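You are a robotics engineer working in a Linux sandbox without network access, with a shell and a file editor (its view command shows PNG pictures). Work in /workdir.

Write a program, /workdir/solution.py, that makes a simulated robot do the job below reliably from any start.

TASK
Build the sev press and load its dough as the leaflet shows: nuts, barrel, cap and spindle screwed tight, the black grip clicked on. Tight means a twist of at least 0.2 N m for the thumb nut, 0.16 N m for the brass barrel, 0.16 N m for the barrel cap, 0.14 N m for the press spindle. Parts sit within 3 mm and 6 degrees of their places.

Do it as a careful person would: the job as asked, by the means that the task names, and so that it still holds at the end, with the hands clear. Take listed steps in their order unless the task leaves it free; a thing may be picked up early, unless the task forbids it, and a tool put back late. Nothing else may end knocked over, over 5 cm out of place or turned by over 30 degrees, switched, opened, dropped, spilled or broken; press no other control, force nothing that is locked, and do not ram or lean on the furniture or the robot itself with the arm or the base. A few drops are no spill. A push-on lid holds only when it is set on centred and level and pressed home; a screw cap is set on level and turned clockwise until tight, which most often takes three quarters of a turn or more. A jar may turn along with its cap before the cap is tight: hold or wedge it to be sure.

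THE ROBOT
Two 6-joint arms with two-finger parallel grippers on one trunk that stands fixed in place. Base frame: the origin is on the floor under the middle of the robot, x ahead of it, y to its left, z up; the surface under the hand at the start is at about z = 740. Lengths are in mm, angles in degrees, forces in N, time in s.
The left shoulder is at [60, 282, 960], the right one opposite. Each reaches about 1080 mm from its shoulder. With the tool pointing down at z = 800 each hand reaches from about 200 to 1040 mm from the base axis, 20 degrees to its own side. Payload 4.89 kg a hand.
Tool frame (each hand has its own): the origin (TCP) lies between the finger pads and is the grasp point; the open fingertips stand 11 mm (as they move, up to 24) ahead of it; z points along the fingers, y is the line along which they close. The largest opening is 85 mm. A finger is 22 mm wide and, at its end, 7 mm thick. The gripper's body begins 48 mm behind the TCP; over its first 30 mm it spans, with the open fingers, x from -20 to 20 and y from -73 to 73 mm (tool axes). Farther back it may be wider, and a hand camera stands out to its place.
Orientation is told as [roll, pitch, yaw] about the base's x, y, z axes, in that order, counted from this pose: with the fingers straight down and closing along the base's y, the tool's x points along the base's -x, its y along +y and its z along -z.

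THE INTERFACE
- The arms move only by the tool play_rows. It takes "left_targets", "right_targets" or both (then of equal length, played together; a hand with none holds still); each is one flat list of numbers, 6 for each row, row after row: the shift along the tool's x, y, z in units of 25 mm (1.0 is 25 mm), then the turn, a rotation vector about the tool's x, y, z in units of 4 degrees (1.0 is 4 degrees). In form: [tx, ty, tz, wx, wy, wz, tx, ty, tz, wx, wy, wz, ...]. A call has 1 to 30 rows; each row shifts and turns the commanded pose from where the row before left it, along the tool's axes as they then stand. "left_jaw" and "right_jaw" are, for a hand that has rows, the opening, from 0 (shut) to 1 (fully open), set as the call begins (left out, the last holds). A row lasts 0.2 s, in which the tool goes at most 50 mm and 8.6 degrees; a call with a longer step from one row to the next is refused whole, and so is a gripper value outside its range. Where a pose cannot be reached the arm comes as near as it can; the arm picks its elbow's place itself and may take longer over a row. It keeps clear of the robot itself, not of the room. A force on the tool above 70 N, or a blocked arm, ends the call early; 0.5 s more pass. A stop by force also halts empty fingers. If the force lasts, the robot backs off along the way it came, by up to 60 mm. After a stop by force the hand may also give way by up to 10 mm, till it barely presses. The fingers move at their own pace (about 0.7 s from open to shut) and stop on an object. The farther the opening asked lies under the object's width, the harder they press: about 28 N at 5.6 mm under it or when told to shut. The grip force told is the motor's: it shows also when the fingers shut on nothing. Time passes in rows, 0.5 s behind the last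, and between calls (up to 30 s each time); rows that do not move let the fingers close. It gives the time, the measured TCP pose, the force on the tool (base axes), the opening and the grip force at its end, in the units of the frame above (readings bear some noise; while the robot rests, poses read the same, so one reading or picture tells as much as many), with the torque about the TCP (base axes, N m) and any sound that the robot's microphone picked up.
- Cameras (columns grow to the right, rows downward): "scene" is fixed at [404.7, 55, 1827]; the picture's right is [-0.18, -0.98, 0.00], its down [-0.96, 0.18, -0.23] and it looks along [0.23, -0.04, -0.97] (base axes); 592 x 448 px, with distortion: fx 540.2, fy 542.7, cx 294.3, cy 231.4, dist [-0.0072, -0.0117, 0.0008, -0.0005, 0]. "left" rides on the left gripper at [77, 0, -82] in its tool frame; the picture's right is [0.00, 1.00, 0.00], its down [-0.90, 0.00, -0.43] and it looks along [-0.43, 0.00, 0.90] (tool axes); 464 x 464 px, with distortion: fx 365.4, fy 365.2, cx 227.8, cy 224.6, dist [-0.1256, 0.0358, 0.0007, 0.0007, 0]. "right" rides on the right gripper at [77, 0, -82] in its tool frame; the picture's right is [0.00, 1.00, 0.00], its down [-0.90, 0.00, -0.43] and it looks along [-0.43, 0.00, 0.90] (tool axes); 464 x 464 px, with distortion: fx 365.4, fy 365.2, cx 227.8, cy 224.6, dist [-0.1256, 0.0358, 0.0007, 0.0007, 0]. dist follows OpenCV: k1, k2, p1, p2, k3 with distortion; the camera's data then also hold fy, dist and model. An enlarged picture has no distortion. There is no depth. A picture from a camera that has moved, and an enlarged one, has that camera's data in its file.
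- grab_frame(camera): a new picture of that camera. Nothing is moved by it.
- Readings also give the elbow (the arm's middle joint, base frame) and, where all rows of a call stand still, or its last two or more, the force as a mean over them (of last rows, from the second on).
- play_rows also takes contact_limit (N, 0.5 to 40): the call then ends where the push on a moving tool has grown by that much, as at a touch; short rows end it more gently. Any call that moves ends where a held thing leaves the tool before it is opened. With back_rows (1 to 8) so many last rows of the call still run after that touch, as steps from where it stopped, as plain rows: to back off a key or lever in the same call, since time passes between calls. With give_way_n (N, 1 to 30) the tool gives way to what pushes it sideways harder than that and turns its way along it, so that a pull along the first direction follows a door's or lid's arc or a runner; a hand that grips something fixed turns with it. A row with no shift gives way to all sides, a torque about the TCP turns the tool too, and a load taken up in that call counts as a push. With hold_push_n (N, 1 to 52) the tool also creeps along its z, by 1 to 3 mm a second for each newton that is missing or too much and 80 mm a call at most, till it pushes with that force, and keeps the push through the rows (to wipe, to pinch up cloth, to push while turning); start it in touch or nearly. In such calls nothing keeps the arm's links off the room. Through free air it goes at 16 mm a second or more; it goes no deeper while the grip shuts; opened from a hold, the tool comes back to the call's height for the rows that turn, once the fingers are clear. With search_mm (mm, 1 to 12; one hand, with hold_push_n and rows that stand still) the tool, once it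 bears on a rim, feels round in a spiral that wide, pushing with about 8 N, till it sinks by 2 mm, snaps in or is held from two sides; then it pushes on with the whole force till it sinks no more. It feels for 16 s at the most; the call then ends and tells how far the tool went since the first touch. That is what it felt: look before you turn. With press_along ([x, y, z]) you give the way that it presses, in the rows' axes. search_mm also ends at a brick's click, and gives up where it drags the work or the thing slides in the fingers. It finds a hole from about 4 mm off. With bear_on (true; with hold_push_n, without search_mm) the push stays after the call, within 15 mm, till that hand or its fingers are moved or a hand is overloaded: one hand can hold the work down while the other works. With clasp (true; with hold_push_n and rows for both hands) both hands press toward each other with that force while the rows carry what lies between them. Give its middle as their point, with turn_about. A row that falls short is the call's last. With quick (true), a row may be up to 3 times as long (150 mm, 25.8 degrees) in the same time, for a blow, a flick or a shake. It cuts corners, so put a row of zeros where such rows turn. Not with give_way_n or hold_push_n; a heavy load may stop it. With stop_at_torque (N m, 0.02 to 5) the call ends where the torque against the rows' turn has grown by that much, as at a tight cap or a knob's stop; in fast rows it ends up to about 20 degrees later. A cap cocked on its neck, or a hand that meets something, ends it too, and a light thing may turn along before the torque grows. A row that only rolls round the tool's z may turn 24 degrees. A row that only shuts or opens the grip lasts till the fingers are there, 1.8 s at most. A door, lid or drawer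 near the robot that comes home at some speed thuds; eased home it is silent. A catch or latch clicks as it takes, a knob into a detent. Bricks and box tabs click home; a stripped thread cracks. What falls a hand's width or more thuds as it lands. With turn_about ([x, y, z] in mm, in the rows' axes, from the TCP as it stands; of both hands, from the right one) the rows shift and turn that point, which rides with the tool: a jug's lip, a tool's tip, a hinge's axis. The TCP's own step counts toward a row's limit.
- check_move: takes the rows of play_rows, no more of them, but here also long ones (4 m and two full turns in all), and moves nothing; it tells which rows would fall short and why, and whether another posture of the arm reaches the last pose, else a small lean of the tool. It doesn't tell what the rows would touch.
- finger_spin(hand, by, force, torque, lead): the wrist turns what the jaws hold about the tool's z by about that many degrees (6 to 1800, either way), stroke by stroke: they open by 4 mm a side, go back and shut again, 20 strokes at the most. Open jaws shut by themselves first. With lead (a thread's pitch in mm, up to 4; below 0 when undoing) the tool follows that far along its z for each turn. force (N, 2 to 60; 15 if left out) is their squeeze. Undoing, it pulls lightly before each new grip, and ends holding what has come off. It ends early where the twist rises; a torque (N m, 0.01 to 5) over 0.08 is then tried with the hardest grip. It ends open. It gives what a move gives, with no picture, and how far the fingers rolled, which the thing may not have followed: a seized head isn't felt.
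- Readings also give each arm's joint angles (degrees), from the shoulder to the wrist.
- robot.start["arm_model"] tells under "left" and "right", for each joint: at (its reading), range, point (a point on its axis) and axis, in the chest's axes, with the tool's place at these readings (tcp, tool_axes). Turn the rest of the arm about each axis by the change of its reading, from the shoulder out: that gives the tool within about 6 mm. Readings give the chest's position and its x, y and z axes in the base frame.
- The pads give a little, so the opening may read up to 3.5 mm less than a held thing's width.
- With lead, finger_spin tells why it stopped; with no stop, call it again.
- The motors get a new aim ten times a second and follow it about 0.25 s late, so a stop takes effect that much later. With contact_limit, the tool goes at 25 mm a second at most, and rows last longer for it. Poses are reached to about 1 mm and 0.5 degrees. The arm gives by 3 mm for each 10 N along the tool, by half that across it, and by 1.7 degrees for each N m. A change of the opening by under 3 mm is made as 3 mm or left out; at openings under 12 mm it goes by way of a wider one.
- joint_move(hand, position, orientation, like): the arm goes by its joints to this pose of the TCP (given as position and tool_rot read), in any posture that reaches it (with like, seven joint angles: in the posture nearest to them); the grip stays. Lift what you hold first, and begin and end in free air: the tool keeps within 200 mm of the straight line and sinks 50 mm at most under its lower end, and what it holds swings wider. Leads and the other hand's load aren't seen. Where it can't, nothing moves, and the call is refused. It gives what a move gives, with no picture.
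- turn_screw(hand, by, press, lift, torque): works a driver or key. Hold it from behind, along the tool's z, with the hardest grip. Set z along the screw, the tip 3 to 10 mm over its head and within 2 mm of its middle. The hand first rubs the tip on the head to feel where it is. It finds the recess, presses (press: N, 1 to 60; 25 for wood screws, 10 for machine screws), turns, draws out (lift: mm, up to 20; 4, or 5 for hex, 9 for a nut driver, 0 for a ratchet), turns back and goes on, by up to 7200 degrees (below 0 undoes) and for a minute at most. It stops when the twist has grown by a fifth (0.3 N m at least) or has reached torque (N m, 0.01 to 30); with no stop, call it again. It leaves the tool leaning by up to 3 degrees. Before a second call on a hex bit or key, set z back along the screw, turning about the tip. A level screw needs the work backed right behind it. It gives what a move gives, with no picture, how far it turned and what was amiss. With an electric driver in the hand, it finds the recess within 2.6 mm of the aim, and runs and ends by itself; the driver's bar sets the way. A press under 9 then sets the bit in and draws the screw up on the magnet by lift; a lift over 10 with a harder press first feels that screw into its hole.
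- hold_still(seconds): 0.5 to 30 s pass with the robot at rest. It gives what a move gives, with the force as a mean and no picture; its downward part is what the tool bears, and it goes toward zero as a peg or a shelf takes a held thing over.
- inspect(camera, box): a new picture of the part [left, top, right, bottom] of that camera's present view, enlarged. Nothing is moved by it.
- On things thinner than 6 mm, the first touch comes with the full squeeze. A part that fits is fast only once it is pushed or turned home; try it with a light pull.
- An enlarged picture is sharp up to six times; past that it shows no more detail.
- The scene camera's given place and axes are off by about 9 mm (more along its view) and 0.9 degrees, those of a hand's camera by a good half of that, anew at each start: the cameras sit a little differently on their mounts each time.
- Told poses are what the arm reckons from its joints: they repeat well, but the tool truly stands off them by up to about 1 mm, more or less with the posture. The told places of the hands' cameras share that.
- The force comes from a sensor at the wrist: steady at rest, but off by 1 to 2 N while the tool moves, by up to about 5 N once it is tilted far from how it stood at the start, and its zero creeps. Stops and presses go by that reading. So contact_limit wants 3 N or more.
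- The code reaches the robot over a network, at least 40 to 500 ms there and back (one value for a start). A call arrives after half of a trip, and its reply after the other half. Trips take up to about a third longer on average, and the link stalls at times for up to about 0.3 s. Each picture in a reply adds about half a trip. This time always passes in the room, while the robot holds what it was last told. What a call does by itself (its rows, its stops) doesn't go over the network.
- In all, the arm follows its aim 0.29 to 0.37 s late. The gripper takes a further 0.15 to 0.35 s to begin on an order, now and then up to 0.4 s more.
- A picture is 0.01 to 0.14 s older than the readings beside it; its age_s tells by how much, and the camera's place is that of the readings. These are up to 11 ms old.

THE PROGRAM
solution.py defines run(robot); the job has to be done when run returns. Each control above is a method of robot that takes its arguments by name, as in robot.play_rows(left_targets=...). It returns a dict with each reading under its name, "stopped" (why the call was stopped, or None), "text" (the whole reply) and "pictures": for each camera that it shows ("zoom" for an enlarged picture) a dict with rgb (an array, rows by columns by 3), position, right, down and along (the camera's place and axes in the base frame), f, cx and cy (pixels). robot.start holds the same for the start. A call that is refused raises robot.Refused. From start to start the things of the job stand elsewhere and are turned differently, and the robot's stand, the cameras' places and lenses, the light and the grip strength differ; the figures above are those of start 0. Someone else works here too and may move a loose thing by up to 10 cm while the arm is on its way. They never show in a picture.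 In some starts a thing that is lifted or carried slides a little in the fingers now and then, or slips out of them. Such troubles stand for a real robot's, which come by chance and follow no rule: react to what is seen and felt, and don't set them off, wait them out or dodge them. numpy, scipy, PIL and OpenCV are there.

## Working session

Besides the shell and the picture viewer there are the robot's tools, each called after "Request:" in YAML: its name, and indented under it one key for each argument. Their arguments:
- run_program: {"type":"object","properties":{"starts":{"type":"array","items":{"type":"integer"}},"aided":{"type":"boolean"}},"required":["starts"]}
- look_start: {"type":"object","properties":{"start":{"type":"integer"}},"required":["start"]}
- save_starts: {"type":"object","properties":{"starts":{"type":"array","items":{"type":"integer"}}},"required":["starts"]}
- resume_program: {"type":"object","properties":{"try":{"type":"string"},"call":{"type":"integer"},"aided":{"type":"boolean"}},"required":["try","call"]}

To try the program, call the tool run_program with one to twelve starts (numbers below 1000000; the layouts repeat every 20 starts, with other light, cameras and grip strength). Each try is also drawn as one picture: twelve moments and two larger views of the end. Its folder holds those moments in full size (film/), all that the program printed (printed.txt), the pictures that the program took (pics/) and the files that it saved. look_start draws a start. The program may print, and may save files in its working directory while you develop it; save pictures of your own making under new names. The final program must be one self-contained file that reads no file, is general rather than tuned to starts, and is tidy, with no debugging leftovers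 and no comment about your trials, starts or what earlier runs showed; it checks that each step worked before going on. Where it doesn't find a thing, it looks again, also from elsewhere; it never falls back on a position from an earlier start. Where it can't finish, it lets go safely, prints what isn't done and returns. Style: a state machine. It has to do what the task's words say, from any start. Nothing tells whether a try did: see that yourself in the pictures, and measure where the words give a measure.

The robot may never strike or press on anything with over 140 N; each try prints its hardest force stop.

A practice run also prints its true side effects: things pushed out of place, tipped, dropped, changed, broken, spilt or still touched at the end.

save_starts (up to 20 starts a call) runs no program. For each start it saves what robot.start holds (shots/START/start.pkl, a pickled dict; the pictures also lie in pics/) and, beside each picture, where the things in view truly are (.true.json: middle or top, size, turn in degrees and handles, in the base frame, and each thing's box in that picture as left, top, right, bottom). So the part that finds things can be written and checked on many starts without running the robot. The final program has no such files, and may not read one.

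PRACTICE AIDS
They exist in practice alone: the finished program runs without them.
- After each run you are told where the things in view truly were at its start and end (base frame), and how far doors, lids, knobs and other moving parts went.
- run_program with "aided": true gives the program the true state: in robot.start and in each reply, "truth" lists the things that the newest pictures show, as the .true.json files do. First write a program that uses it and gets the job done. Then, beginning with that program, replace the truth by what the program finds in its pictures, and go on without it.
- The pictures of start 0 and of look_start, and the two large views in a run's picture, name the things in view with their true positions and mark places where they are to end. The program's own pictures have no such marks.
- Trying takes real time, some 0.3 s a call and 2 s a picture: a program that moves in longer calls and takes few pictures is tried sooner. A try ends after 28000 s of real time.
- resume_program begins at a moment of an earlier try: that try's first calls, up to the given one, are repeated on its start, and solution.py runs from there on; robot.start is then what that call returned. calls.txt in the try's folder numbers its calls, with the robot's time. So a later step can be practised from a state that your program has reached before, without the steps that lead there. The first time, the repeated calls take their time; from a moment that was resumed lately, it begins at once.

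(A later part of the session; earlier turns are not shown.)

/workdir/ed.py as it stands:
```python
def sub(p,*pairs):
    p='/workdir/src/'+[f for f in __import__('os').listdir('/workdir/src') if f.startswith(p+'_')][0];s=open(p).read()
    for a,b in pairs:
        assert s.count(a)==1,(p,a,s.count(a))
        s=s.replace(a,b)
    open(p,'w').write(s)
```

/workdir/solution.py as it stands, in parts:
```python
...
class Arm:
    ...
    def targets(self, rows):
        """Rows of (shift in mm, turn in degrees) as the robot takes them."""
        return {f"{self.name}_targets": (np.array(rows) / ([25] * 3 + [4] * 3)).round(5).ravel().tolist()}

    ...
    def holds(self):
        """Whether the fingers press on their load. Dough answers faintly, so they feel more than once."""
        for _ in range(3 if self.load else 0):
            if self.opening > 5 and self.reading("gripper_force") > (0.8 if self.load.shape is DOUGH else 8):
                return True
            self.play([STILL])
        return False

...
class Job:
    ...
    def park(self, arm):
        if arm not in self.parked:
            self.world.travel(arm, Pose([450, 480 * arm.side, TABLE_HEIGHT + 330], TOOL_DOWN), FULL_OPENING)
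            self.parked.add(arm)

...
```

```bash
cd /workdir && cat src/e_survey.py src/f_world.py
```

```text
# ---------------------------------------------------------------- finding things

TABLE_HEIGHT = 740.0
SUNK = 6.0  # a fit that lies deeper than this under the ground is wrong


def in_the_way(items, point):
    """Those of the items that may hide a part at that point from a camera."""
    return [item for item in items if item.gap(point) < 70 and item.shape not in (BOARD, RAILS, LEAFLET, WALL)]


def attitudes(shape):
    """The ways a loose thing may rest, in groups from the likeliest to the rarest."""
    def leaning(tilts, step, yaws=(0,)):
        return [turn(EZ, side) @ turn(EY, tilt) @ turn(EZ, yaw)
                for tilt in tilts for side in range(0, 360, step) for yaw in yaws]

    if shape is SPINDLE:
        return [[np.eye(3)] + leaning((76, 90), 10)]
    if shape is CRADLE:
        return [leaning((0, 180), 360, range(0, 120, 6)), leaning((20, 160), 60, range(0, 120, 12))]
    flat = leaning((0, 180), 360, range(0, shape.period or 1, 10))
    groups = [leaning((20,), 45), leaning((45, 160), 30), leaning((90,), 15)]
    return [flat, groups[0] + groups[2], groups[1]] if shape.can_lie else [flat, *groups]


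def wobbles(pose, shape, tilt, first=0):
    """The pose leaning by that much to each side about the thing's middle."""
    middle = pose.apply(shape.middle)
    turns = [turn(heading(first + side), tilt) for side in range(0, 360, 60)]
    return [Pose(middle - R @ pose.R @ shape.middle, R @ pose.R) for R in turns]


def polish(item, views, convincing, ground, occluders=(), cell=1.0):
    """Fits again from poses round the item's, for as long as that gives a better fit."""
    shape, tilts = item.shape, [4, 9, 16]
    for attempt in range(7):
        if item.score > convincing or not tilts:
            break
        tilt = tilts.pop(0)
        guesses = wobbles(item.pose, shape, tilt, 23 * attempt)
        guesses += [item.pose @ Pose(R=turn(EZ, yaw)) for yaw in range(4, shape.period, 4)]
        starts = search(shape, views, guesses, shift_grid(5, 6, cell), cell, occluders)[:4]
        rivals = [fit(shape, views, pose, occluders=occluders) for _, pose in starts]
        rivals.append(fit(shape, views, item.pose, (tilt / 4, tilt / 5, 1, 0.7, 0.5, 0.3, 0.3), occluders=occluders))
        rival = max(rivals, key=lambda rival: rival.support)
        if rival.support > item.support + 3 and rival.lowest > ground - SUNK:
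            item, tilts = rival, [4, 9, 16]
    return item


def identify(shape, views, spot, radius, ground, convincing, occluders=(), starts=3, cell=1.3):
    """The pose of a thing that rests near the spot, on or a little over the ground at that height."""
    best, floor = Item(shape, Pose(spot), 0.0, -np.inf), ground + 7
    for group in attitudes(shape):
        guesses = []
        for R in group:
            middle = R @ shape.middle
            guesses.append(Pose([spot[0] - middle[0], spot[1] - middle[1], floor - (shape.cloud @ R[2]).min()], R))
        found = search(shape, views, guesses, shift_grid(radius, 9, cell), cell, occluders)[:starts]
        guesses = [guess for _, pose in found[:3] for guess in wobbles(pose, shape, 9)]
        for _, start in found + search(shape, views, guesses, shift_grid(6, 6, cell), cell, occluders)[:starts]:
            item = fit(shape, views, start, (2, 1.5, 1, 0.7, 0.5, 0.3), occluders=occluders)
            if item.support > best.support and item.lowest > ground - SUNK:
                best = item
        if best.score > convincing:
            break
    return best


def convincing_score(shape):
    """What a good fit scores in close views; some outlines show less clearly than others."""
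    return 0.62 if shape in (CRADLE, SPINDLE, DOUGH) else 0.7


def recognise(item, views, ground, occluders):
    """The exact pose, from close views, of a part that is known roughly."""
    ground = ground if item.lowest < ground + 22 else item.lowest - 7
    convincing = convincing_score(item.shape)
    rivals = [best_fit(item.shape, views, [item.pose], shift_grid(6, 6, 1.0), occluders=occluders),
              identify(item.shape, views, item.middle, 14, ground, convincing, occluders, 8)]
    best = max(rivals, key=lambda rival: (rival.lowest > ground - SUNK, rival.support))
    return polish(best, views, convincing, ground, occluders)


class TopView:
    """The table seen from straight above, put together from several views. Bare table has colour 1."""
    CELL = 2.0

    def __init__(self, views):
        self.views, self.known = views, []
        xs, ys = np.arange(290, 1010, self.CELL), np.arange(-600, 720, self.CELL)
        self.points = np.stack(np.broadcast_arrays(xs[:, None], ys, TABLE_HEIGHT + 12), -1)
        self.shown = np.zeros((len(views), *self.points.shape[:2]), bool)
        self.edges = np.zeros((len(views), 3, *self.points.shape[:2]), np.float16)
        layers = np.full((len(views), *self.points.shape), np.inf, np.float32)
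        for view, layer, shown, edges in zip(views, layers, self.shown, self.edges):
            pixels = view.project(self.points).astype(np.float32)
            shown |= ((pixels > 0) & (pixels < view.size)).all(-1)
            shown[shown] = view.shows(self.points[shown])
            shown &= cv2.erode(shown.astype(np.uint8), np.ones((11, 11))) > 0
            image = cv2.remap(view.image, pixels, None, cv2.INTER_LINEAR)
            edges[:], colours = edge_tensor(image, shown), image[shown]
            low, high = np.percentile(colours.sum(1), (55, 90))
            layer[shown] = colours / np.median(colours[(colours.sum(1) >= low) & (colours.sum(1) <= high)], axis=0)
        self.unexplained = self.shown.copy()
        self.free = self.shown.any(0)
        layers.sort(0)
        count = self.shown.sum(0)[None, ..., None]
        median = sum(np.take_along_axis(layers, (count - k) // 2, 0)[0] for k in (0, 1)) / 2
        red, green, blue = np.moveaxis(np.where(self.free[..., None], median, 1), -1, 0)
        self.light = (red + green + blue) / 3
        self.maps = {"gold": np.clip((green - blue - 0.07) / 0.12, 0, 1),
                     "red": np.clip((red - green - 0.17) / 0.1, 0, 1) * (green - blue < 0.1),
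                     "blue": np.clip((blue - red - 0.15) / 0.1, 0, 1)}
        self.plain = 1 - np.max(list(self.maps.values()), axis=0)
        self.maps["wood"] = np.clip((0.88 - self.light) / 0.1, 0, 1) * (red > blue) * self.plain
        self.on_board = np.zeros_like(self.free)

    def views_of(self, point, count=4):
        """The nearest views that show that point."""
        shown = [view for view in self.views if view.shows(np.array([point]), 20)[0]]
        return sorted(shown, key=lambda view: np.linalg.norm(view.camera.p - point))[:count]

    def hull(self, points, margin):
        """The cells within the margin of the points' hull."""
        cells = np.clip((points[:, :2] - self.points[0, 0, :2]) / self.CELL, -2000, 2000)
        corners = cv2.convexHull(np.round(cells[:, ::-1]).astype(np.int32))
        mask = cv2.fillConvexPoly(np.zeros(self.free.shape, np.uint8), corners, 1)
        cv2.polylines(mask, [corners], True, 1, round(2 * margin / self.CELL))
        return mask > 0

    def explain(self, item):
        """Takes a known thing out of each view. A board stays, as things lie on it."""
        self.known.append(item)
        if item.shape is BOARD:
            self.on_board |= self.hull(item.cloud, 1)
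            return
        for view, unexplained in zip(self.views, self.unexplained):
            eye = view.camera.p
            for cloud in item.shape.clouds:
                rays = item.pose.apply(cloud) - eye
                reach = (eye[2] - self.points[0, 0, 2]) / np.maximum(-rays[:, 2:], 10)
                unexplained &= ~self.hull(eye + reach * rays, 4)

    def colour_map(self, colour, radius=20.0):
        """How much each cell looks like a thing of that colour that is not known yet."""
        votes = self.unexplained.sum(0)
        if colour == "pale":  # pale things show only by edges that face all ways
            edges = sum(edges * np.float32(edges[0] * shown) for edges, shown in zip(self.edges, self.unexplained))
            edges = edges / np.maximum(votes, 2)
            strength, cosine, sine = (cv2.GaussianBlur(m * self.plain, (0, 0), radius / 5) for m in edges)
            looks = 3 * np.maximum(strength - 1.15 * np.hypot(cosine, sine), 0)
        elif colour == "black":
            wood = np.median(self.light[self.on_board & self.free]) if (self.on_board & self.free).any() else 1.0
            level = np.where(self.on_board, wood, 1.0)
            ground = level * cv2.medianBlur(np.clip(self.light / level * 128, 0, 255).astype(np.uint8), 51) / 128
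            looks = np.clip((0.85 - self.light / ground) / 0.15, 0, 1) * self.plain
        else:
            looks = self.maps[colour]
        return (looks * self.free * (2 * votes > self.shown.sum(0))).astype(np.float32)

    def peaks(self, colour, radius, count, corners=False):
        """The middles of the patches that most look like a disc, or a square, of that colour."""
        reach = int((radius + 14) * (1.3 if corners else 1) / self.CELL)
        x, y = np.mgrid[-reach:reach + 1, -reach:reach + 1] * self.CELL
        sizes = [np.hypot(x, y)]
        if corners:
            sizes = [np.maximum(abs(x * c + y * s), abs(y * c - x * s)) for c, s, _ in map(heading, range(-20, 21, 5))]
        looks, response = self.colour_map(colour, radius), 0
        for size in sizes:
            patch, ring = size < radius, (size > radius + 6) & (size < radius + 14)
            kernel = (patch / patch.sum() - 0.8 * ring / ring.sum()).astype(np.float32)
            response = np.maximum(response, cv2.filter2D(looks, -1, kernel, borderType=cv2.BORDER_CONSTANT))
        for _ in range(count):
            best = np.unravel_index(response.argmax(), response.shape)
            if response[best] < 0.02:
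                return
            if self.views_of(self.points[best]):
                yield self.points[best]
            apart = 2 * radius if corners else radius + 12
            response[np.linalg.norm(self.points - self.points[best], axis=-1) < apart] = 0

    def find_press(self, shape, last=None):
        """The press as far as it is built: where it was last seen, or else wherever its base shows."""
        level = (20, 20, 8, 1, 1, 30)
        if last and self.views_of(last.p):
            press = best_fit(shape, self.views_of(last.p), [last], shift_grid(8, 0, 1.0), 1.5, leeway=level)
            if press.score > 0.4:
                return press
        for spot in self.peaks("red", 78, 1):
            guesses = [Pose([*spot[:2], TABLE_HEIGHT + up], turn(EZ, yaw))
                       for yaw in range(0, shape.period, 6) for up in (-8, 0, 8)]
            press = best_fit(shape, self.views_of(spot, 1), guesses, shift_grid(20, 0, 1.0), 1.5, leeway=level)
            if press.score > 0.35:
                return press
        raise Setback("the press base is not in sight")

    def find_furniture(self):
        """The boards with what is fixed on them, and the leaflet behind them."""
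        boards, fittings = [], []
        for spot in self.peaks("wood", 133, 2, corners=True):
            views = self.views_of(spot)
            guesses = [Pose([*spot[:2], TABLE_HEIGHT], turn(EZ, yaw)) for yaw in range(-20, 21, 2)]
            board = best_fit(BOARD, views, guesses, shift_grid(20, 0, 2), 2.5, 2, spreads=(4, 3, 2, 1, 1),
                             leeway=(20, 20, 0.1, 0.05, 0.05, 30))
            if board.score > 0.25:
                boards.append(board)
                options = [(*search(shape, views, [board.pose], shift_grid(3, 0, 1))[0], shape)
                           for shape in (HOLDER, RAILS)]
                _, pose, shape = max(options, key=lambda option: option[0])
                fittings.append(Item(shape, pose))
        if not boards:
            return []
        foot = np.mean([board.pose.p for board in boards], axis=0) + 158 * EX
        guesses = [Pose(foot, turn(EZ, yaw) @ turn(EY, 30)) for yaw in range(-8, 9, 2)]
        views = self.views_of(foot + 150 * EY, 2) + self.views_of(foot - 150 * EY, 2)
        leaflet = search(LEAFLET, views, guesses, shift_grid(24, 0, 2), 2.0, boards)[0][1]
        return boards + fittings + [Item(LEAFLET, leaflet), Item(WALL, Pose(foot + 185 * EX))]

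    def find_cloths(self):
        coloured = (np.maximum(self.colour_map("gold"), self.colour_map("blue")) > 0.5).astype(np.uint8)
        _, labels, sizes, _ = cv2.connectedComponentsWithStats(cv2.morphologyEx(coloured, cv2.MORPH_OPEN,
                                                                                np.ones((3, 3))))
        border = cv2.erode(self.free.astype(np.uint8), np.ones((5, 5)), borderValue=0) == 0
        least = np.where(np.isin(labels, labels[border]), 1500, 8000)
        cloths = (labels > 0) & (sizes[labels, cv2.CC_STAT_AREA] * self.CELL ** 2 > least) & ~self.on_board
        heaps = Heaps(self, cloths)
        self.free &= heaps.field > 14
        return heaps

    def likely_spots(self, shape):
        """Where on the table the colours suggest a part of that shape."""
        radius = {"pale": shape.reach, "red": 34}.get(shape.colour, shape.solids[0].radius)
        spots = list(self.peaks(shape.colour, min(radius, 38), 6))
        if shape is SPINDLE:
            spots = [item.pose.apply(HOLDER.core) for item in self.known if item.shape is HOLDER] + spots
        return [np.array([*spot[:2], TABLE_HEIGHT]) for spot in spots]

    def find_near(self, shape, spot, radius, mistaken):
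        """A part of that shape that rests near the spot, or None. It scores less where finds have proved wrong."""
        views, near = self.views_of(spot + 12 * EZ), in_the_way(self.known, spot)
        if len(views) < 2:
            return None
        item = identify(shape, views, spot, radius, spot[2], 0.62, near)
        item.score -= 0.17 * sum(other.shape is shape and np.linalg.norm(item.middle - other.middle) < 22
                                 for other in mistaken)
        taken = any(item.overlaps(other) for other in near if other.shape is not HOLDER)
        return item if item.score > 0.3 and not taken else None

    def find_parts(self, shapes, mistaken):
        """Finds the listed parts on the table, the most telling ones first."""
        parts = []
        for shape in sorted(shapes, key=lambda shape: (shape.colour == "pale", -shape.solids[0].radius)):
            best, most = None, 0.3
            for rank, spot in enumerate(self.likely_spots(shape)):
                item = self.find_near(shape, spot, 8 + 0.5 * shape.reach, mistaken)
                if item and item.score - 0.025 * rank > most:
                    best, most = item, item.score - 0.025 * rank
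                    if item.score > 0.5:
                        break
            if best:
                self.explain(best)
                parts.append(best)
        return parts

    def find_fallen(self, shape, spots, mistaken):
        """The likeliest part of that shape near one of the spots, as a list of one or none."""
        finds = filter(None, (self.find_near(shape, spot, 28, mistaken) for spot in spots))
        return sorted(finds, key=lambda item: item.score * item.support)[-1:]


class Heaps:
    """Soft things that lie about on the table, as an obstacle."""
    HEIGHT = 40.0
    shape = None

    def __init__(self, top_view, mask):
        self.corner, self.cell = top_view.points[0, 0, :2], top_view.CELL
        self.field = np.minimum(cv2.distanceTransform((~mask).astype(np.uint8), cv2.DIST_L2, 3), 1e3) * self.cell

    def distance(self, points):
        cells = np.clip(((points[..., :2] - self.corner) / self.cell).astype(int), 0, np.array(self.field.shape) - 1)
        return np.maximum(self.field[cells[..., 0], cells[..., 1]], points[..., 2] - TABLE_HEIGHT - self.HEIGHT)


# ---------------------------------------------------------------- the room, and ways through it

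BODY_BALLS = np.array([(0, y, -66, 24) for y in (-52, -26, 0, 26, 52)]
                      + [(0, 0, z, 46) for z in range(-115, -290, -29)]
                      + [(83, 0, -96, 29), (55, 0, -108, 16), (-45, 0, -103, 29)], float)
JOINT_RADIUS, FREE_AIR = 62.0, 12.0
OVER_ALL_PARTS = TABLE_HEIGHT + 76  # no loose part reaches higher, wherever it may have been moved


@functools.lru_cache(maxsize=None)
def hand_balls(opening):
    """The hand as balls (x, y, z, radius) in the tool's frame."""
    blocks = finger_blocks(opening)
    points = np.vstack([block.surface(4 if k % 3 == 0 else 9) for k, block in enumerate(blocks)])
    return np.vstack([np.c_[points, np.zeros(len(points))], BODY_BALLS])


class World:
    """What is known of the things on the table."""

    def __init__(self):
        self.press = Item(BASE, Pose())  # all that is built so far, as one thing
        self.built = [(BASE, np.zeros(3))]  # each of its parts, and where that sits in the base's frame
        self.loose, self.furniture, self.cloths = [], [], None

    @property
    def fitted(self):
        return [Item(shape, self.press.pose @ Pose(at)) for shape, at in self.built]

    @property
    def things(self):
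        return self.fitted + self.loose + self.furniture

    def add_to_press(self, shape, at):
        self.built.append((shape, at))
        solids = [solid.shifted(offset) for part, offset in self.built for solid in part.solids]
        self.press = Item(Shape("press", "red", solids, 3.0, 360), self.press.pose)

    def around(self, part):
        return in_the_way([item for item in self.things if item is not part], part.middle)

    def ground_under(self, part):
        """The height of the board that the part lies wholly on, or else of the table."""
        shadow = part.cloud * [1, 1, 0] + (TABLE_HEIGHT + 1) * EZ
        on_board = any(item.shape is BOARD and item.distance(shadow).max() < 0 for item in self.furniture)
        return TABLE_HEIGHT + BOARD.height * on_board

    def gap(self, points, radii, but=None, floor=TABLE_HEIGHT):
        """The least distance from these balls to anything, up to a little over FREE_AIR."""
        least = min((points[:, 2] - radii).min() - floor, 2 * FREE_AIR)
        if self.cloths:
            least = min(least, max((self.cloths.distance(points) - radii).min(), 1.0))
        for item in self.things:
            close = item.gap(points) - radii < least
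            if item is not but and close.any():
                least = min(least, (item.distance(points[close]) - radii[close]).min())
        return least

    def clearance(self, arm, poses, opening, load=None, but=None, floor=TABLE_HEIGHT):
        """How near the hand comes to anything at these poses; negative also if one is out of reach."""
        postures = [arm.posture(pose) for pose in poses]
        if min(posture.margin for posture in postures) < 0:
            return -100.0
        balls = hand_balls(round(opening))
        if load is not None:
            points = load.cloud[::3]
            balls = np.vstack([balls, np.c_[points, np.zeros(len(points))]])
        points = [pose.apply(balls[:, :3]) for pose in poses] + [posture.joints for posture in postures]
        radii = np.r_[np.tile(balls[:, 3], len(poses)), [JOINT_RADIUS] * 2 * len(poses)]
        return self.gap(np.vstack(points), radii, but, floor)

    def route(self, arm, start, goal, opening, shift):
        """Poses that lead to the goal: straight if that is free, else up, across and down."""
        def clearance(a, b):
            far = np.linalg.norm((b.p - a.p)[:2]) > 115
            return self.clearance(arm, [a] + arm.line(a, b, 14), opening, arm.load,
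                                  floor=OVER_ALL_PARTS if far else TABLE_HEIGHT)

        def raised(pose, height, drawn_in):
            inward = unit((arm.column - pose.p) * [1, 1, 0]) * drawn_in
            return Pose([*(pose.p + inward)[:2], max(height, pose.p[2])], pose.R)

        if clearance(start, goal) >= FREE_AIR:
            return arm.line(start, goal, shift)
        leaving, arriving = (min(clearance(pose, pose), FREE_AIR) - 3 for pose in (start, goal))
        for drawn_in in (0, 25, 60, 110):
            for height in np.arange(min(start.p[2], goal.p[2]) + 15, TABLE_HEIGHT + 400, 20):
                up, down = raised(start, height, drawn_in), raised(goal, height, drawn_in)
                if (clearance(up, down) >= FREE_AIR and clearance(start, up) >= leaving
                        and clearance(down, goal) >= max(arriving, -5)):
                    corners = start, up, down, goal
                    legs = [arm.line(a, b, shift) for a, b in zip(corners, corners[1:]) if not a.near(b, 0.01, 0.01)]
                    return [pose for leg in legs for pose in leg + leg[-1:]]  # a pause keeps each corner sharp
        raise Setback("there is no free way for the hand")

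    def travel(self, arm, goal, opening=None):
        """Goes to the goal by a free way."""
        poses = self.route(arm, arm.pose, goal, max(arm.opening, opening or 0), 36 if arm.load else ROW_SHIFT)
        stopped = arm.follow(poses, opening)
        if stopped:
            raise Setback(f"a move was stopped ({stopped})")
        if not arm.pose.near(goal, 8, 4):
            arm.missed.append(goal)
            raise Setback("the arm does not get there")

    def viewpoints(self, arm, point, height, spins):
        """Poses above the point from which the camera sees it, at as many of these spins as are free."""
        best = []
        outward = unit((point - arm.column) * [1, 1, 0])
        for lift, drawn_in, lean in ((0, 0, 0), (30, 0, 0), (0, 25, 12), (40, 35, 12), (70, 50, 20), (110, 70, 25)):
            pose = Pose(point + (height + lift) * EZ - drawn_in * outward,
                        turn(np.cross(outward, EZ), lean) @ TOOL_DOWN)
            poses = [arm.spun(pose, spin) for spin in spins]
            poses = [pose for pose in poses if arm.posture(pose).margin > 8
                     and self.clearance(arm, [pose], FULL_OPENING, floor=OVER_ALL_PARTS) >= FREE_AIR]
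            if len(poses) == len(spins):
                return poses
            best = max(best, poses, key=len)
        if not best:
            raise Setback("there is no place to look from")
        return best

    def free_spots(self, arms, radius):
        """Places on the bare table that both hands reach, with that much room; the handiest first."""
        spots = np.array([(x, y, TABLE_HEIGHT + 5) for x in range(380, 700, 20) for y in range(-300, 460, 20)])
        obstacles = self.things + ([self.cloths] if self.cloths else [])
        room = np.min([thing.distance(spots) for thing in obstacles], axis=0) - radius
        merit = np.minimum(room, 80) - 0.25 * np.linalg.norm(spots - self.press.pose.p, axis=1)
        return [spots[k] - 5 * EZ for k in np.argsort(-merit) if room[k] > 25
                and all(arm.posture(Pose(spots[k] + 120 * EZ, TOOL_DOWN)).margin > 30 for arm in arms)]
```

```bash
cd /workdir && cat src/g_calib.py src/h_plan.py; cat build.sh; cat exp/fault.py
```

```text
# ---------------------------------------------------------------- taking the first pictures

def survey_views(arms, attempt):
    """Pictures of the whole table, both hands going side by side. Each attempt looks from other places."""
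    aside, height, yaw = ((0, 430, 0), (-45, 370, 20), (45, 370, -20))[attempt % 3]
    views, R, rows = [], tool_rotation(yaw, 12), (370, 480, 600, 730)
    for x, y in [(x, 170) for x in rows] + [(x, 430) for x in rows[::-1]]:
        goals = {}
        for arm in arms:
            eye = np.array([x, y + aside - 500 * (arm.side < 0), TABLE_HEIGHT + height])
            poses = [Pose(eye - R @ CAMERA_AT - back * EX, R) for back in range(0, 200, 10)]
            goals[arm] = next((pose for pose in poses if arm.posture(pose).margin > 5), arm.pose)
        move_together(goals)
        views += [arm.look() for arm in arms]
    return views


def calibration_views(world, arm):
    """Pictures of the base from several sides, slants and distances."""
    middle = world.press.middle
    poses = world.viewpoints(arm, middle, 135, (100, 0, -100))
    outward = bearing(middle - arm.column)
    for aside, pitch, distance in ((-40, -22, 230), (25, 16, 300)):
        for back in (0, 30, 60, 90):
            R = tool_rotation(outward + aside, pitch)
            pose = Pose(middle - back * heading(outward) - R @ (CAMERA_AT + distance * CAMERA_LOOKS), R)
            clearance = world.clearance(arm, [pose], FULL_OPENING, floor=OVER_ALL_PARTS)
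            if arm.posture(pose).margin > 8 and clearance >= FREE_AIR:
                poses.append(pose)
                break
    views = []
    for pose in poses:
        world.travel(arm, pose, FULL_OPENING)
        views.append(arm.look(middle, 105))
    return views


def calibrate(views, guess):
    """Finds how the camera sits on its hand. Returns that offset and the base as this hand sees it."""
    guesses = [guess @ Pose(height * EZ, turn(EZ, yaw)) for yaw in (-2, 2) for height in range(-15, 16, 3)]
    seen = [best_fit(BASE, [view], guesses, shift_grid(26, 0, 1.0), 1.2, 2, leeway=(20, 20, 20, 1, 1, 30))
            for view in views]
    weights = np.repeat([item.score ** 2 for item in seen], 3)[:, None]
    system = np.vstack([np.c_[np.eye(3), -view.told.R] for view in views]) * weights
    prior = np.diag([0, 0, 0.1, 0.02, 0.02, 0.02])
    places = np.concatenate([item.pose.p - guess.p for item in seen]) * weights[:, 0]
    solved = np.linalg.lstsq(np.vstack([system, prior]), np.r_[places, np.zeros(6)], rcond=None)[0]
    R = turn(EZ, bearing(max(seen, key=lambda item: item.score).pose.R[:, 0]))

    def fit_both(pose, mount, spreads):
        prior = Pose([*pose.p[:2], TABLE_HEIGHT], turn(EZ, bearing(pose.R[:, 0])))
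        return mount, fit(BASE, views, pose, spreads + (0.7, 0.5, 0.4, 0.3, 0.3), prior, (20, 20, 1.0, 0.2, 0.2, 30),
                          mount=mount)

    mount, base = max((fit_both(Pose(guess.p + solved[:3], R), np.r_[solved[3:], np.zeros(3)], spreads)
                       for spreads in ((3, 2, 1.5, 1), (1.5, 1.5, 1, 1), (1, 1, 0.7, 0.7))),
                      key=lambda result: result[1].score)
    for view in views:
        view.camera = view.told.nudged(mount)
    guesses = [base.pose @ Pose(R=turn(EZ, yaw)) for yaw in range(-60, 60)]  # only the faint studs tell the yaw
    return fit_both(search(BARE_STUDS, views, guesses, np.zeros((1, 3)), 0.7)[0][1], mount, (1, 0.7))


# ---------------------------------------------------------------- the leaflet's steps, and plans for them

Thread = collections.namedtuple("Thread", "pitch turns tight")
Band = collections.namedtuple("Band", "width height depth")  # where the pads take a part, and how deep at best
Grasp = collections.namedtuple("Grasp", "pose hold band opening")


class Step:
    """A part to fit. Heights are those of its foot over the table: entry is where it first meets its seat,
    rest where it sits when only set on, home where it ends. lean is how far the hand may lean from the
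    part's axis, and drop how far the part may slide home by itself."""

    def __init__(self, shape, seat, entry, rest, home=None, at=(0, 0, 0), lean=0, drop=0.0, thread=None):
        self.shape, self.seat, self.at = shape, seat, np.array(at, float)
        self.entry, self.rest, self.home = entry, rest, home or rest
        self.lean, self.drop, self.thread = lean, drop, thread


STEPS = [
    Step(DISH, BASE, 16, 12, drop=3),
    *[Step(SLEEVE, BASE, 68, 12, at=at, lean=60, drop=30) for at in STUDS],
    Step(CRADLE, BASE, 68, 54, drop=3),
    *[Step(NUT, BASE, 68, 68, 62, at=at, thread=Thread(1.25, 4, 0.2)) for at in STUDS],
    Step(DIE, CRADLE, 68, 62, drop=3),
    Step(BARREL, CRADLE, 74, 69, 63, thread=Thread(3, 2, 0.16)),
    Step(DOUGH, BARREL, 128.5, 65, drop=47),
    Step(PISTON, BARREL, 128.5, 103, drop=19),
    Step(CAP, BARREL, 128.5, 128, 121.5, thread=Thread(3, 2, 0.16)),
    Step(SPINDLE, CAP, 143.5, 140, 126, lean=65, thread=Thread(4, 3.5, 0.14)),
    Step(GRIP, SPINDLE, 194, 185, 184, lean=10)]

BANDS = {
    DISH: [Band(74, 18, 6)], SLEEVE: [Band(18, 33, 9), Band(18, 21, 9)],
    CRADLE: [Band(68, 5, 3.3), Band(56, 11.6, 2.4)], NUT: [Band(25.8, 9.5, 5)],
    DIE: [Band(48.8, 9.5, 2.6), Band(48.8, 4, 3)],
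    BARREL: [Band(49.4, 48, 10), Band(49.4, 34, 10)], DOUGH: [Band(38, 30, 6), Band(38, 19, 9)],
    PISTON: [Band(41, 16.5, 4), Band(41, 11, 6)], CAP: [Band(58, 7, 5), Band(25, 17, 4)],
    SPINDLE: [Band(25.4, 51.5, 5), Band(10, 32, 5), Band(10, 63.5, 4), Band(10, 16, 5)], GRIP: [Band(55, 19, 8)]}
APPROACH, RELEASE_ROOM = 35.0, 9.0
TOPPLING_TILT = 72  # a flat part that is stood on its rim at this tilt falls the right way up


def cheapest(options, further_cost):
    """Of (cost, option) pairs, the option that costs least in all; None if all cost infinitely much."""
    best, least = None, np.inf
    for cost, option in sorted(options, key=lambda pair: pair[0]):
        if cost > least - 0.7:
            break
        total = cost + further_cost(option)
        if total < least:
            best, least = option, total
    return best


def posture_cost(arm, pose, spin):
    posture = arm.posture(pose)
    if posture.margin < 4 or any(pose.near(missed, 60, 14) for missed in arm.missed):
        return np.inf
    return max(30 - posture.margin, 0) / 8 + abs(posture.spin - spin) / 120 + max(abs(posture.spin) - 150, 0) / 5


def backed_off(pose, distance):
    return pose.moved(-distance * pose.axis)


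def coaxial_pose(shape, foot):
    """The tool straight over an upright part, ready to take it."""
    band = BANDS[shape][0]
    return Pose(foot + (band.height - band.depth + fingertip_lead(band.width)) * EZ, TOOL_DOWN)


def stances(item):
    """The poses that fit what was seen: a round part has no yaw, and some have no right end."""
    shape, axis = item.shape, item.pose.axis
    if shape.period:
        return [item.pose]
    axes = [end for end in (axis, -axis) if end[2] > -0.4] if shape in REVERSIBLE else [axis]
    return [Pose(item.middle - end * shape.height / 2, turn(EZ, bearing(end)) @ turn(EY, angle_between(end, EZ)))
            for end in axes]


def pad_spots(band, lean):
    """Where on the pads a part may be taken, as (cost, depth, aside). Across its axis it needs more depth."""
    across = min(abs(lean), 180 - abs(lean))
    depths = [band.depth] + [depth for depth in (6, 3, 2, 1) if depth < band.depth - 0.9 and across < 25 * depth + 30]
    return [(band.depth - depth + 0.3 * abs(aside), depth, aside)
            for depth in depths for aside in ((0, -4, 4, -6.5, 6.5) if across else (0,))]


def plan_grasp(world, arm, item, end_tilt, most_lean, usable):
    """The best grasp that lets the part be put down at that tilt, and that usable(load, band) accepts."""
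    shape, options, verdicts, spin = item.shape, [], {}, arm.spin
    leans = [lean for lean in range(-150, 151, 10) if abs(abs(lean) - end_tilt) <= most_lean]
    for pose, lean, side in itertools.product(stances(item), leans, range(0, 360, 15)):
        R = turn(EZ, side) @ turn(EY, lean) @ TOOL_DOWN
        tool = Pose(item.middle + 10 * EZ, pose.R @ R)
        if tool.tilt < 122 or abs(tool.R[2, 1]) > 0.55:
            continue
        cost = 0.003 * ((180 - tool.tilt) ** 2 + (abs(lean) - end_tilt) ** 2) + posture_cost(arm, tool, spin)
        for rank, band in enumerate(BANDS[shape] if np.isfinite(cost) else []):
            tipping = 0.8 * abs(band.height - shape.height / 2) if shape is DOUGH and abs(lean) > 20 else 0
            for (extra, depth, aside), room in itertools.product(pad_spots(band, lean), (14, 8)):
                hold = Pose([aside, 0, fingertip_lead(band.width) - depth]) @ Pose(band.height * EZ, R).inverse()
                grasp = Grasp(pose, hold, band, min(band.width + room, FULL_OPENING))
                kind = band, lean, depth, aside, side if shape is CRADLE else 0
                options.append((cost + 4 * rank + tipping + extra + (14 - room) / 3, (grasp, kind)))

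    def further_cost(option):
        grasp, kind = option
        load, tool = Item(shape, grasp.hold), grasp.pose @ grasp.hold.inverse()
        if kind not in verdicts and load.distance(hand_balls(round(grasp.band.width + 3))[:, :3]).min() < 0:
            verdicts[kind] = False
        if verdicts.get(kind) is False:
            return np.inf
        shut = world.clearance(arm, [tool], grasp.band.width, but=item)
        if shut < 0.4:
            return np.inf
        wide = world.clearance(arm, [backed_off(tool, back) for back in (0, 10, 22, APPROACH)], grasp.opening)
        if wide < 0.8:
            return np.inf
        if kind not in verdicts:
            verdicts[kind] = bool(usable(load, grasp.band))
        return 2 * max(5 - wide, 0) + 3 * max(1.5 - shut, 0) if verdicts[kind] else np.inf

    best = cheapest(options, further_cost)
    return best and best[0]


def least_lift(world, arm, tool, width, most):
    """How far above that pose the hand has to stop, to hold and to open. None if that is more than most."""
    def gap(lift):
        return min(world.clearance(arm, [tool.moved(lift * EZ)], opening)
                   for opening in (width, min(width + RELEASE_ROOM, FULL_OPENING)))

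    lift, room = most, gap(most)
    if room < 0.4:
        return None
    while lift > 0:
        lower = max(lift - max(room - 0.5, 0.5), 0)
        room = gap(lower)
        if room < 0.4:
            break
        lift = lower
    return lift


def hover_height(world, step):
    """From here the camera sees past the part in the hand to its seat."""
    return max(step.entry + min(12 + 1.2 * step.shape.radius, 42), world.press.shape.height + 20)


def perches(step):
    """Where on the press, in its own frame, the part may have come to rest after a fall."""
    on_base = [56 * heading(angle) + 10 * EZ for angle in range(0, 360, 45)]
    return [step.at + step.rest * EZ, step.at + step.entry * EZ, 14 * EZ, *on_base]


def first_turn(load):
    """How far a part is turned to start its thread; a leaning hand has less room for that."""
    return 90 if load.pose.tilt > 170 else 45


def reaches(arm, point):
    return arm.posture(arm.spun(Pose(point + 70 * EZ, TOOL_DOWN), 0)).margin > 8


def can_finish(world, arm, step):
    """Whether the hand reaches straight down on the part from above its seat."""
    above = coaxial_pose(step.shape, world.press.pose.apply(step.at + hover_height(world, step) * EZ))
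    return arm.posture(arm.spun(above, 0)).margin > 6


def plan_fitting(world, arm, step, load, width):
    """The tool's pose with the held part over its seat, or None if this hand cannot fit it so."""
    if not can_finish(world, arm, step):
        return None
    foot, hover, spin = world.press.pose.apply(step.at + step.rest * EZ), hover_height(world, step), arm.spin
    options = []
    for yaw in range(0, 360, 120 if step.shape is CRADLE else 15):
        turns = np.linspace(0, first_turn(load), 4) if step.thread else [0]
        tools = [Pose(foot, turn(EZ, yaw - turned) @ world.press.pose.R) @ load.pose.inverse() for turned in turns]
        above = tools[0].moved((hover - step.rest) * EZ)
        spins = [arm.posture(tool).spin for tool in tools]
        if np.ptp(spins) < 180:
            options.append((posture_cost(arm, above, spin), (above, tools)))

    def further_cost(option):
        above, tools = option
        lift = least_lift(world, arm, tools[0], width, step.drop)
        if lift is None or world.clearance(arm, [above], width) < FREE_AIR:
            return np.inf
        poses = [tool.moved(lift * EZ) for tool in tools]
        poses += [backed_off(poses[-1], back) for back in (15, APPROACH)]
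        room = world.clearance(arm, poses, min(width + RELEASE_ROOM, FULL_OPENING))
        return 0.2 * lift + 0.6 * max(5 - room, 0) * (lift < 1) if room > 0.4 else np.inf

    best = cheapest([option for option in options if np.isfinite(option[0])], further_cost)
    return best and best[0]


def resting_tilts(shape):
    """The tilts at which a part may be set down, the more useful first."""
    return [79] if shape is SPINDLE else [0, 90 if shape.can_lie else TOPPLING_TILT]


def plan_setting_down(world, arm, spots, load, width, tilt, short):
    """The tool's pose that sets the held part on a free spot at that tilt, or None. The hand may have to
    stop that much short of the pose."""
    pitch = min(np.arange(-70, 71.0), key=lambda pitch: 0.05 * abs(pitch) + abs(
        angle_between(tool_rotation(0, pitch) @ load.pose.axis, EZ) - tilt))
    options, spin = [], arm.spin
    for (rank, spot), yaw in itertools.product(enumerate(spots[:8:2]), range(0, 360, 30)):
        tool = Pose(R=tool_rotation(yaw, pitch))
        part = Item(load.shape, tool @ load.pose)
        tool = tool.moved(spot - [*part.middle[:2], part.lowest])
        if abs(part.pose.tilt - tilt) < 6:
            turned_away = 5 * load.shape.can_lie * part.pose.axis[0]  # it is taken anew from its top end
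            options.append((rank + turned_away + posture_cost(arm, tool.moved(20 * EZ), spin), tool))

    def further_cost(tool):
        lift = least_lift(world, arm, tool, width, short + 8 * (tilt == TOPPLING_TILT))
        free = lift is not None and world.clearance(arm, [tool.moved(40 * EZ)], FULL_OPENING) > FREE_AIR
        return lift if free else np.inf

    return cheapest([option for option in options if np.isfinite(option[0])], further_cost)
#!/bin/bash
# build.sh [dev [statefile]] : dev adds the logging wrapper
cd /workdir; cat src/[a-i]_*.py > solution.py
if [ -n "$1" ]; then cat exp/debug.py >> solution.py; sed -i 's/print(f"{self.step.shape.name}: fitted")/pass/' solution.py; fi
if [ "$1" = fault ]; then cat exp/fault.py >> solution.py; fi
if [ -n "$2" ]; then sed -i "s|^RESUME=None|RESUME='$2'|; s|def run(self):|def run(self, state=None):|; s|^        state = self.survey|        state = state or self.survey|" solution.py; fi
python -c "import runpy;runpy.run_path('solution.py')"


# ---- development only: faults
import random
def faults(spy,job):
    G=globals();rng=random.Random(str(spy.start['left_position'])+str(spy.start['pictures']['left']['f'])+SALT)
    todo={}
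    for k,st in enumerate(STEPS):
        f=[]
        if st.shape in(DISH,CRADLE,DIE,CAP,GRIP) and rng.random()<P_FLIP*(.5 if st.shape is DISH else 1): f.append('flip')
        if rng.random()<P_DROP*(.5 if st.shape in(SLEEVE,NUT,DOUGH) else 1): f.append('drop')
        if st.thread and rng.random()<P_UNDO: f.append('undo')
        todo[st]=f
    print('faults',[(s.shape.name.split()[-1],f) for s,f in todo.items() if f])
    cg=Job.choose_grasp;rt=G['resting_tilts']
    def choose_grasp(self):
        if 'flip' in todo[self.step] and self.part.pose.tilt<20:
            todo[self.step].remove('flip');G['TOPPLING_TILT']=108
            w,arm=self.world,self.arm;spots=w.free_spots(self.arms,self.part.shape.reach)
            g=plan_grasp(w,arm,self.part,108,70,lambda load,band:plan_setting_down(w,arm,spots,load,band.width,108,2.5))
            if g:
                spy.log('  FAULT flip');G['resting_tilts']=lambda s:[108];return g,self.set_down
            G['TOPPLING_TILT']=72
        return cg(self)
    Job.choose_grasp=choose_grasp
    sv=Job.survey
    def survey(self):
        G['TOPPLING_TILT']=72;G['resting_tilts']=rt;return sv(self)
    Job.survey=survey
    tv=World.travel
    def travel(self,arm,goal,opening=None):
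        if arm.load and 'drop' in todo[job.step] and G['TOPPLING_TILT']==72:
            todo[job.step].remove('drop');poses=self.route(arm,arm.pose,goal,arm.opening,36)
            k=rng.randint(max(1,len(poses)//4),len(poses));spy.log(f'  FAULT drop at {k}/{len(poses)}')
            arm.follow(poses[:k]);arm.play([STILL],arm.opening+9);arm.set_jaws(0)
            raise Setback('injected drop')
        return tv(self,arm,goal,opening)
    World.travel=travel
    ns=Job.next_step
    def next_step(self):
        if 'undo' in todo[self.step]:
            todo[self.step].remove('undo');spy.log('  FAULT undo')
            self.fast=False;self.part=Item(self.step.shape,Pose(self.seat_foot(self.step.home)));self.world.loose.append(self.part);self.at=None
            return self.locate
        return ns(self)
    Job.next_step=next_step
SALT='a';P_FLIP=.5;P_DROP=.3;P_UNDO=.06
```

```bash
cd /workdir && python - <<'E'
from ed import sub
sub('i',
("""            except (Setback, self.robot.Refused) as trouble:
""","""            except Exception as trouble:  # a setback, a refused call, or pictures that nothing can be made of
"""),
("""            with contextlib.suppress(Setback, self.robot.Refused):
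                if self.arm.holds():""","""            with contextlib.suppress(Exception):
                if self.arm.holds():"""),
("""            with contextlib.suppress(Setback, self.robot.Refused):
                self.park(arm)""","""            with contextlib.suppress(Exception):
                self.park(arm)"""))
E
./build.sh; (python -m pyflakes solution.py; python -m pycodestyle --max-line-length=120 solution.py) 2>&1 | head; awk 'length>120{print FILENAME": "FNR}' solution.py; python - <<'E'
import re,ast
s=open('/workdir/solution.py').read()
print([ (s[:m.start()].count('\n')+1,len(m.group())) for m in re.finditer(r'\n{4,}',s)])
print([(s[:m.start()].count('\n')+1) for m in re.finditer(r'[^\n]\n\n# ------',s)])
t=ast.parse(s)
names=set()
for n in ast.walk(t):
    if isinstance(n,(ast.FunctionDef,ast.ClassDef)): names.add(n.name)
for n in t.body:
    if isinstance(n,ast.Assign):
        for x in ast.walk(n.targets[0]):
            if isinstance(x,ast.Name): names.add(x.id)
print([n for n in names if len(re.findall(r'\b'+n+r'\b',s))<2])
E
grep -n "open(\|pickle\|truth\|print(" solution.py; cat exp/debug.py | head -70
```

```text
python3.13: No module named pyflakes
python3.13: No module named pycodestyle
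[]
[]
['__matmul__']
1510:                print(f"{self.step.shape.name if self.steps else 'end'}: {trouble}")
1937:        print(f"{self.step.shape.name}: fitted")
1959:        print("The press is built and loaded.")
1970:        print("Not done:", ", ".join(step.shape.name for step in self.steps) or "clearing the hands")


# ---- development only
import pickle,time,traceback
RESUME=None
class Spy:
    def __init__(s,robot):
        s.robot,s.start,s.Refused,s.n,s.t,s.T=robot,robot.start,robot.Refused,0,0,{}
        s.f=open('log.txt','w',buffering=1)
    def log(s,*a): print(*a,file=s.f)
    def __getattr__(s,name):
        def call(**k):
            try: r=getattr(s.robot,name)(**k)
            except s.Refused as e: s.log('   REFUSED',name,e);raise
            s.n+=1;s.t=r.get('t',s.t)
            if name=='play_rows':
                for h in('left','right'):
                    if h+'_targets' in k:
                        o={a:b for a,b in k.items() if 'targets' not in a and a not in('turn_about','press_along')}
                        o=' '.join(f"{a.split('_')[0] if 'jaw' not in a else 'jaw'}={b*85 if 'jaw' in a else b:.3g}" for a,b in o.items())
                        s.log(f"   {s.n} t{s.t} {h[0]} n{len(k[h+'_targets'])//6} {o} p{r[h+'_position']} r{r[h+'_tool_rot']} F{r[h+'_ft_force']} T{r[h+'_ft_torque']} w{r[h+'_gripper_width']} g{r[h+'_gripper_force']}",('STOP '+r['stopped'][:110]) if r['stopped'] else '',r.get('heard',''),r['text'][:260].replace('\n',' ') if 'search_mm' in k else '')
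            if name=='finger_spin': s.log(f'   {s.n} t{s.t} spin',k,r['text'].replace('\n',' ')[:900])
            for t in r.get('truth') or []: s.T[t['name'],tuple(t['centre'])]=t
            if name=='inspect': s.last=r.get('truth')
            return r
        return call
def brief(it): return f"{it.shape.name} sc{it.score:.2f} su{it.support:.0f} p{it.pose.p.round(1).tolist()} tilt{it.pose.tilt:.1f} yaw{bearing(it.pose.R[:,0]):.1f}"
VIEWS={};FITS=[]
def patch(spy,job):
    G=globals();depth=[0]
    vi=View.__init__
    def init(self,picture,arm):
        vi(self,picture,arm);self.n=spy.n
        VIEWS[spy.n]=dict(p=self.told.p,R=self.told.R,f=self.f,c=self.centre+.5,h=arm.name,tp=self.tool.p,tR=self.tool.R,w=arm.opening,mount=arm.mount.copy(),truth=spy.last)
    View.__init__=init
    def spyfit(name):
        f=G[name]
        def g(*a,**k):
            import sys
            who=sys._getframe(1).f_code.co_name;depth[0]+=1
            try: r=f(*a,**k)
            finally: depth[0]-=1
            if depth[0]==0 and hasattr(Job,who) or name=='calibrate':
                it=r[1] if name=='calibrate' else r;vs=a[0] if name=='calibrate' else a[1]
                tr=[t for t in (VIEWS[vs[-1].n]['truth'] or []) if it.shape.name.split()[-1] in t['name'] and np.linalg.norm(it.middle-t['centre'])<40]
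                spy.log(f'  > {who}.{name} v{[v.n for v in vs]}',brief(it),*[f"TRUE {t['centre']} tilt{t['tilt']} z{t['foot_top_z']}" for t in tr])
                FITS.append((who,name,[v.n for v in vs],it.shape.name,it.pose.p,it.pose.R,it.score,[(sh.name,at) for sh,at in job.world.built],(job.world.press.pose.p,job.world.press.pose.R)))
            return r
        G[name]=g
    for n in('fit','best_fit','recognise','calibrate'): spyfit(n)
    pg=G['plan_grasp']
    def plan(world,arm,item,*a):
        g=pg(world,arm,item,*a)
        spy.log('  > grasp',g and f"tool{180-(g.pose@g.hold.inverse()).tilt:.0f} lean{180-g.hold.tilt:.0f} {g.band} pad{g.hold.apply(g.band.height*EZ).round(1)} open{g.opening:.0f}");return g
    G['plan_grasp']=plan
    def wrapstate(name):
        f=getattr(Job,name)
        def g(self,*a):
            spy.log(f"# {name} {self.step.shape.name if self.steps else ''} call{spy.n} t{spy.t}")
            if name in('locate','fit_part') and self.visits[getattr(self,name)]==1:
                pickle.dump(dump(self,name),open(f'state{spy.n}.pkl','wb'))
            try: return f(self,*a)
            except Setback as e: spy.log('  SETBACK',e);raise
            finally:
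                if name=='survey': spy.log('  found',*['\n    '+brief(i) for i in self.world.loose+self.world.furniture])
        g.__name__=name;setattr(Job,name,g)
    for n in 'survey locate pick set_down fit_part start_thread screw click try_grip check next_step recover finish give_up'.split():
        if hasattr(Job,n): wrapstate(n)
ALL={s.name:s for s in globals().values() if isinstance(s,Shape)}
def dump(job,state):
```

```bash
cd /workdir && rm -rf src_022 && cp -r src src_022 && cp solution.py final_022.py; df -h /workdir | tail -1
```

```text
/dev/vda        252G  5.2G   77G   7% /
```

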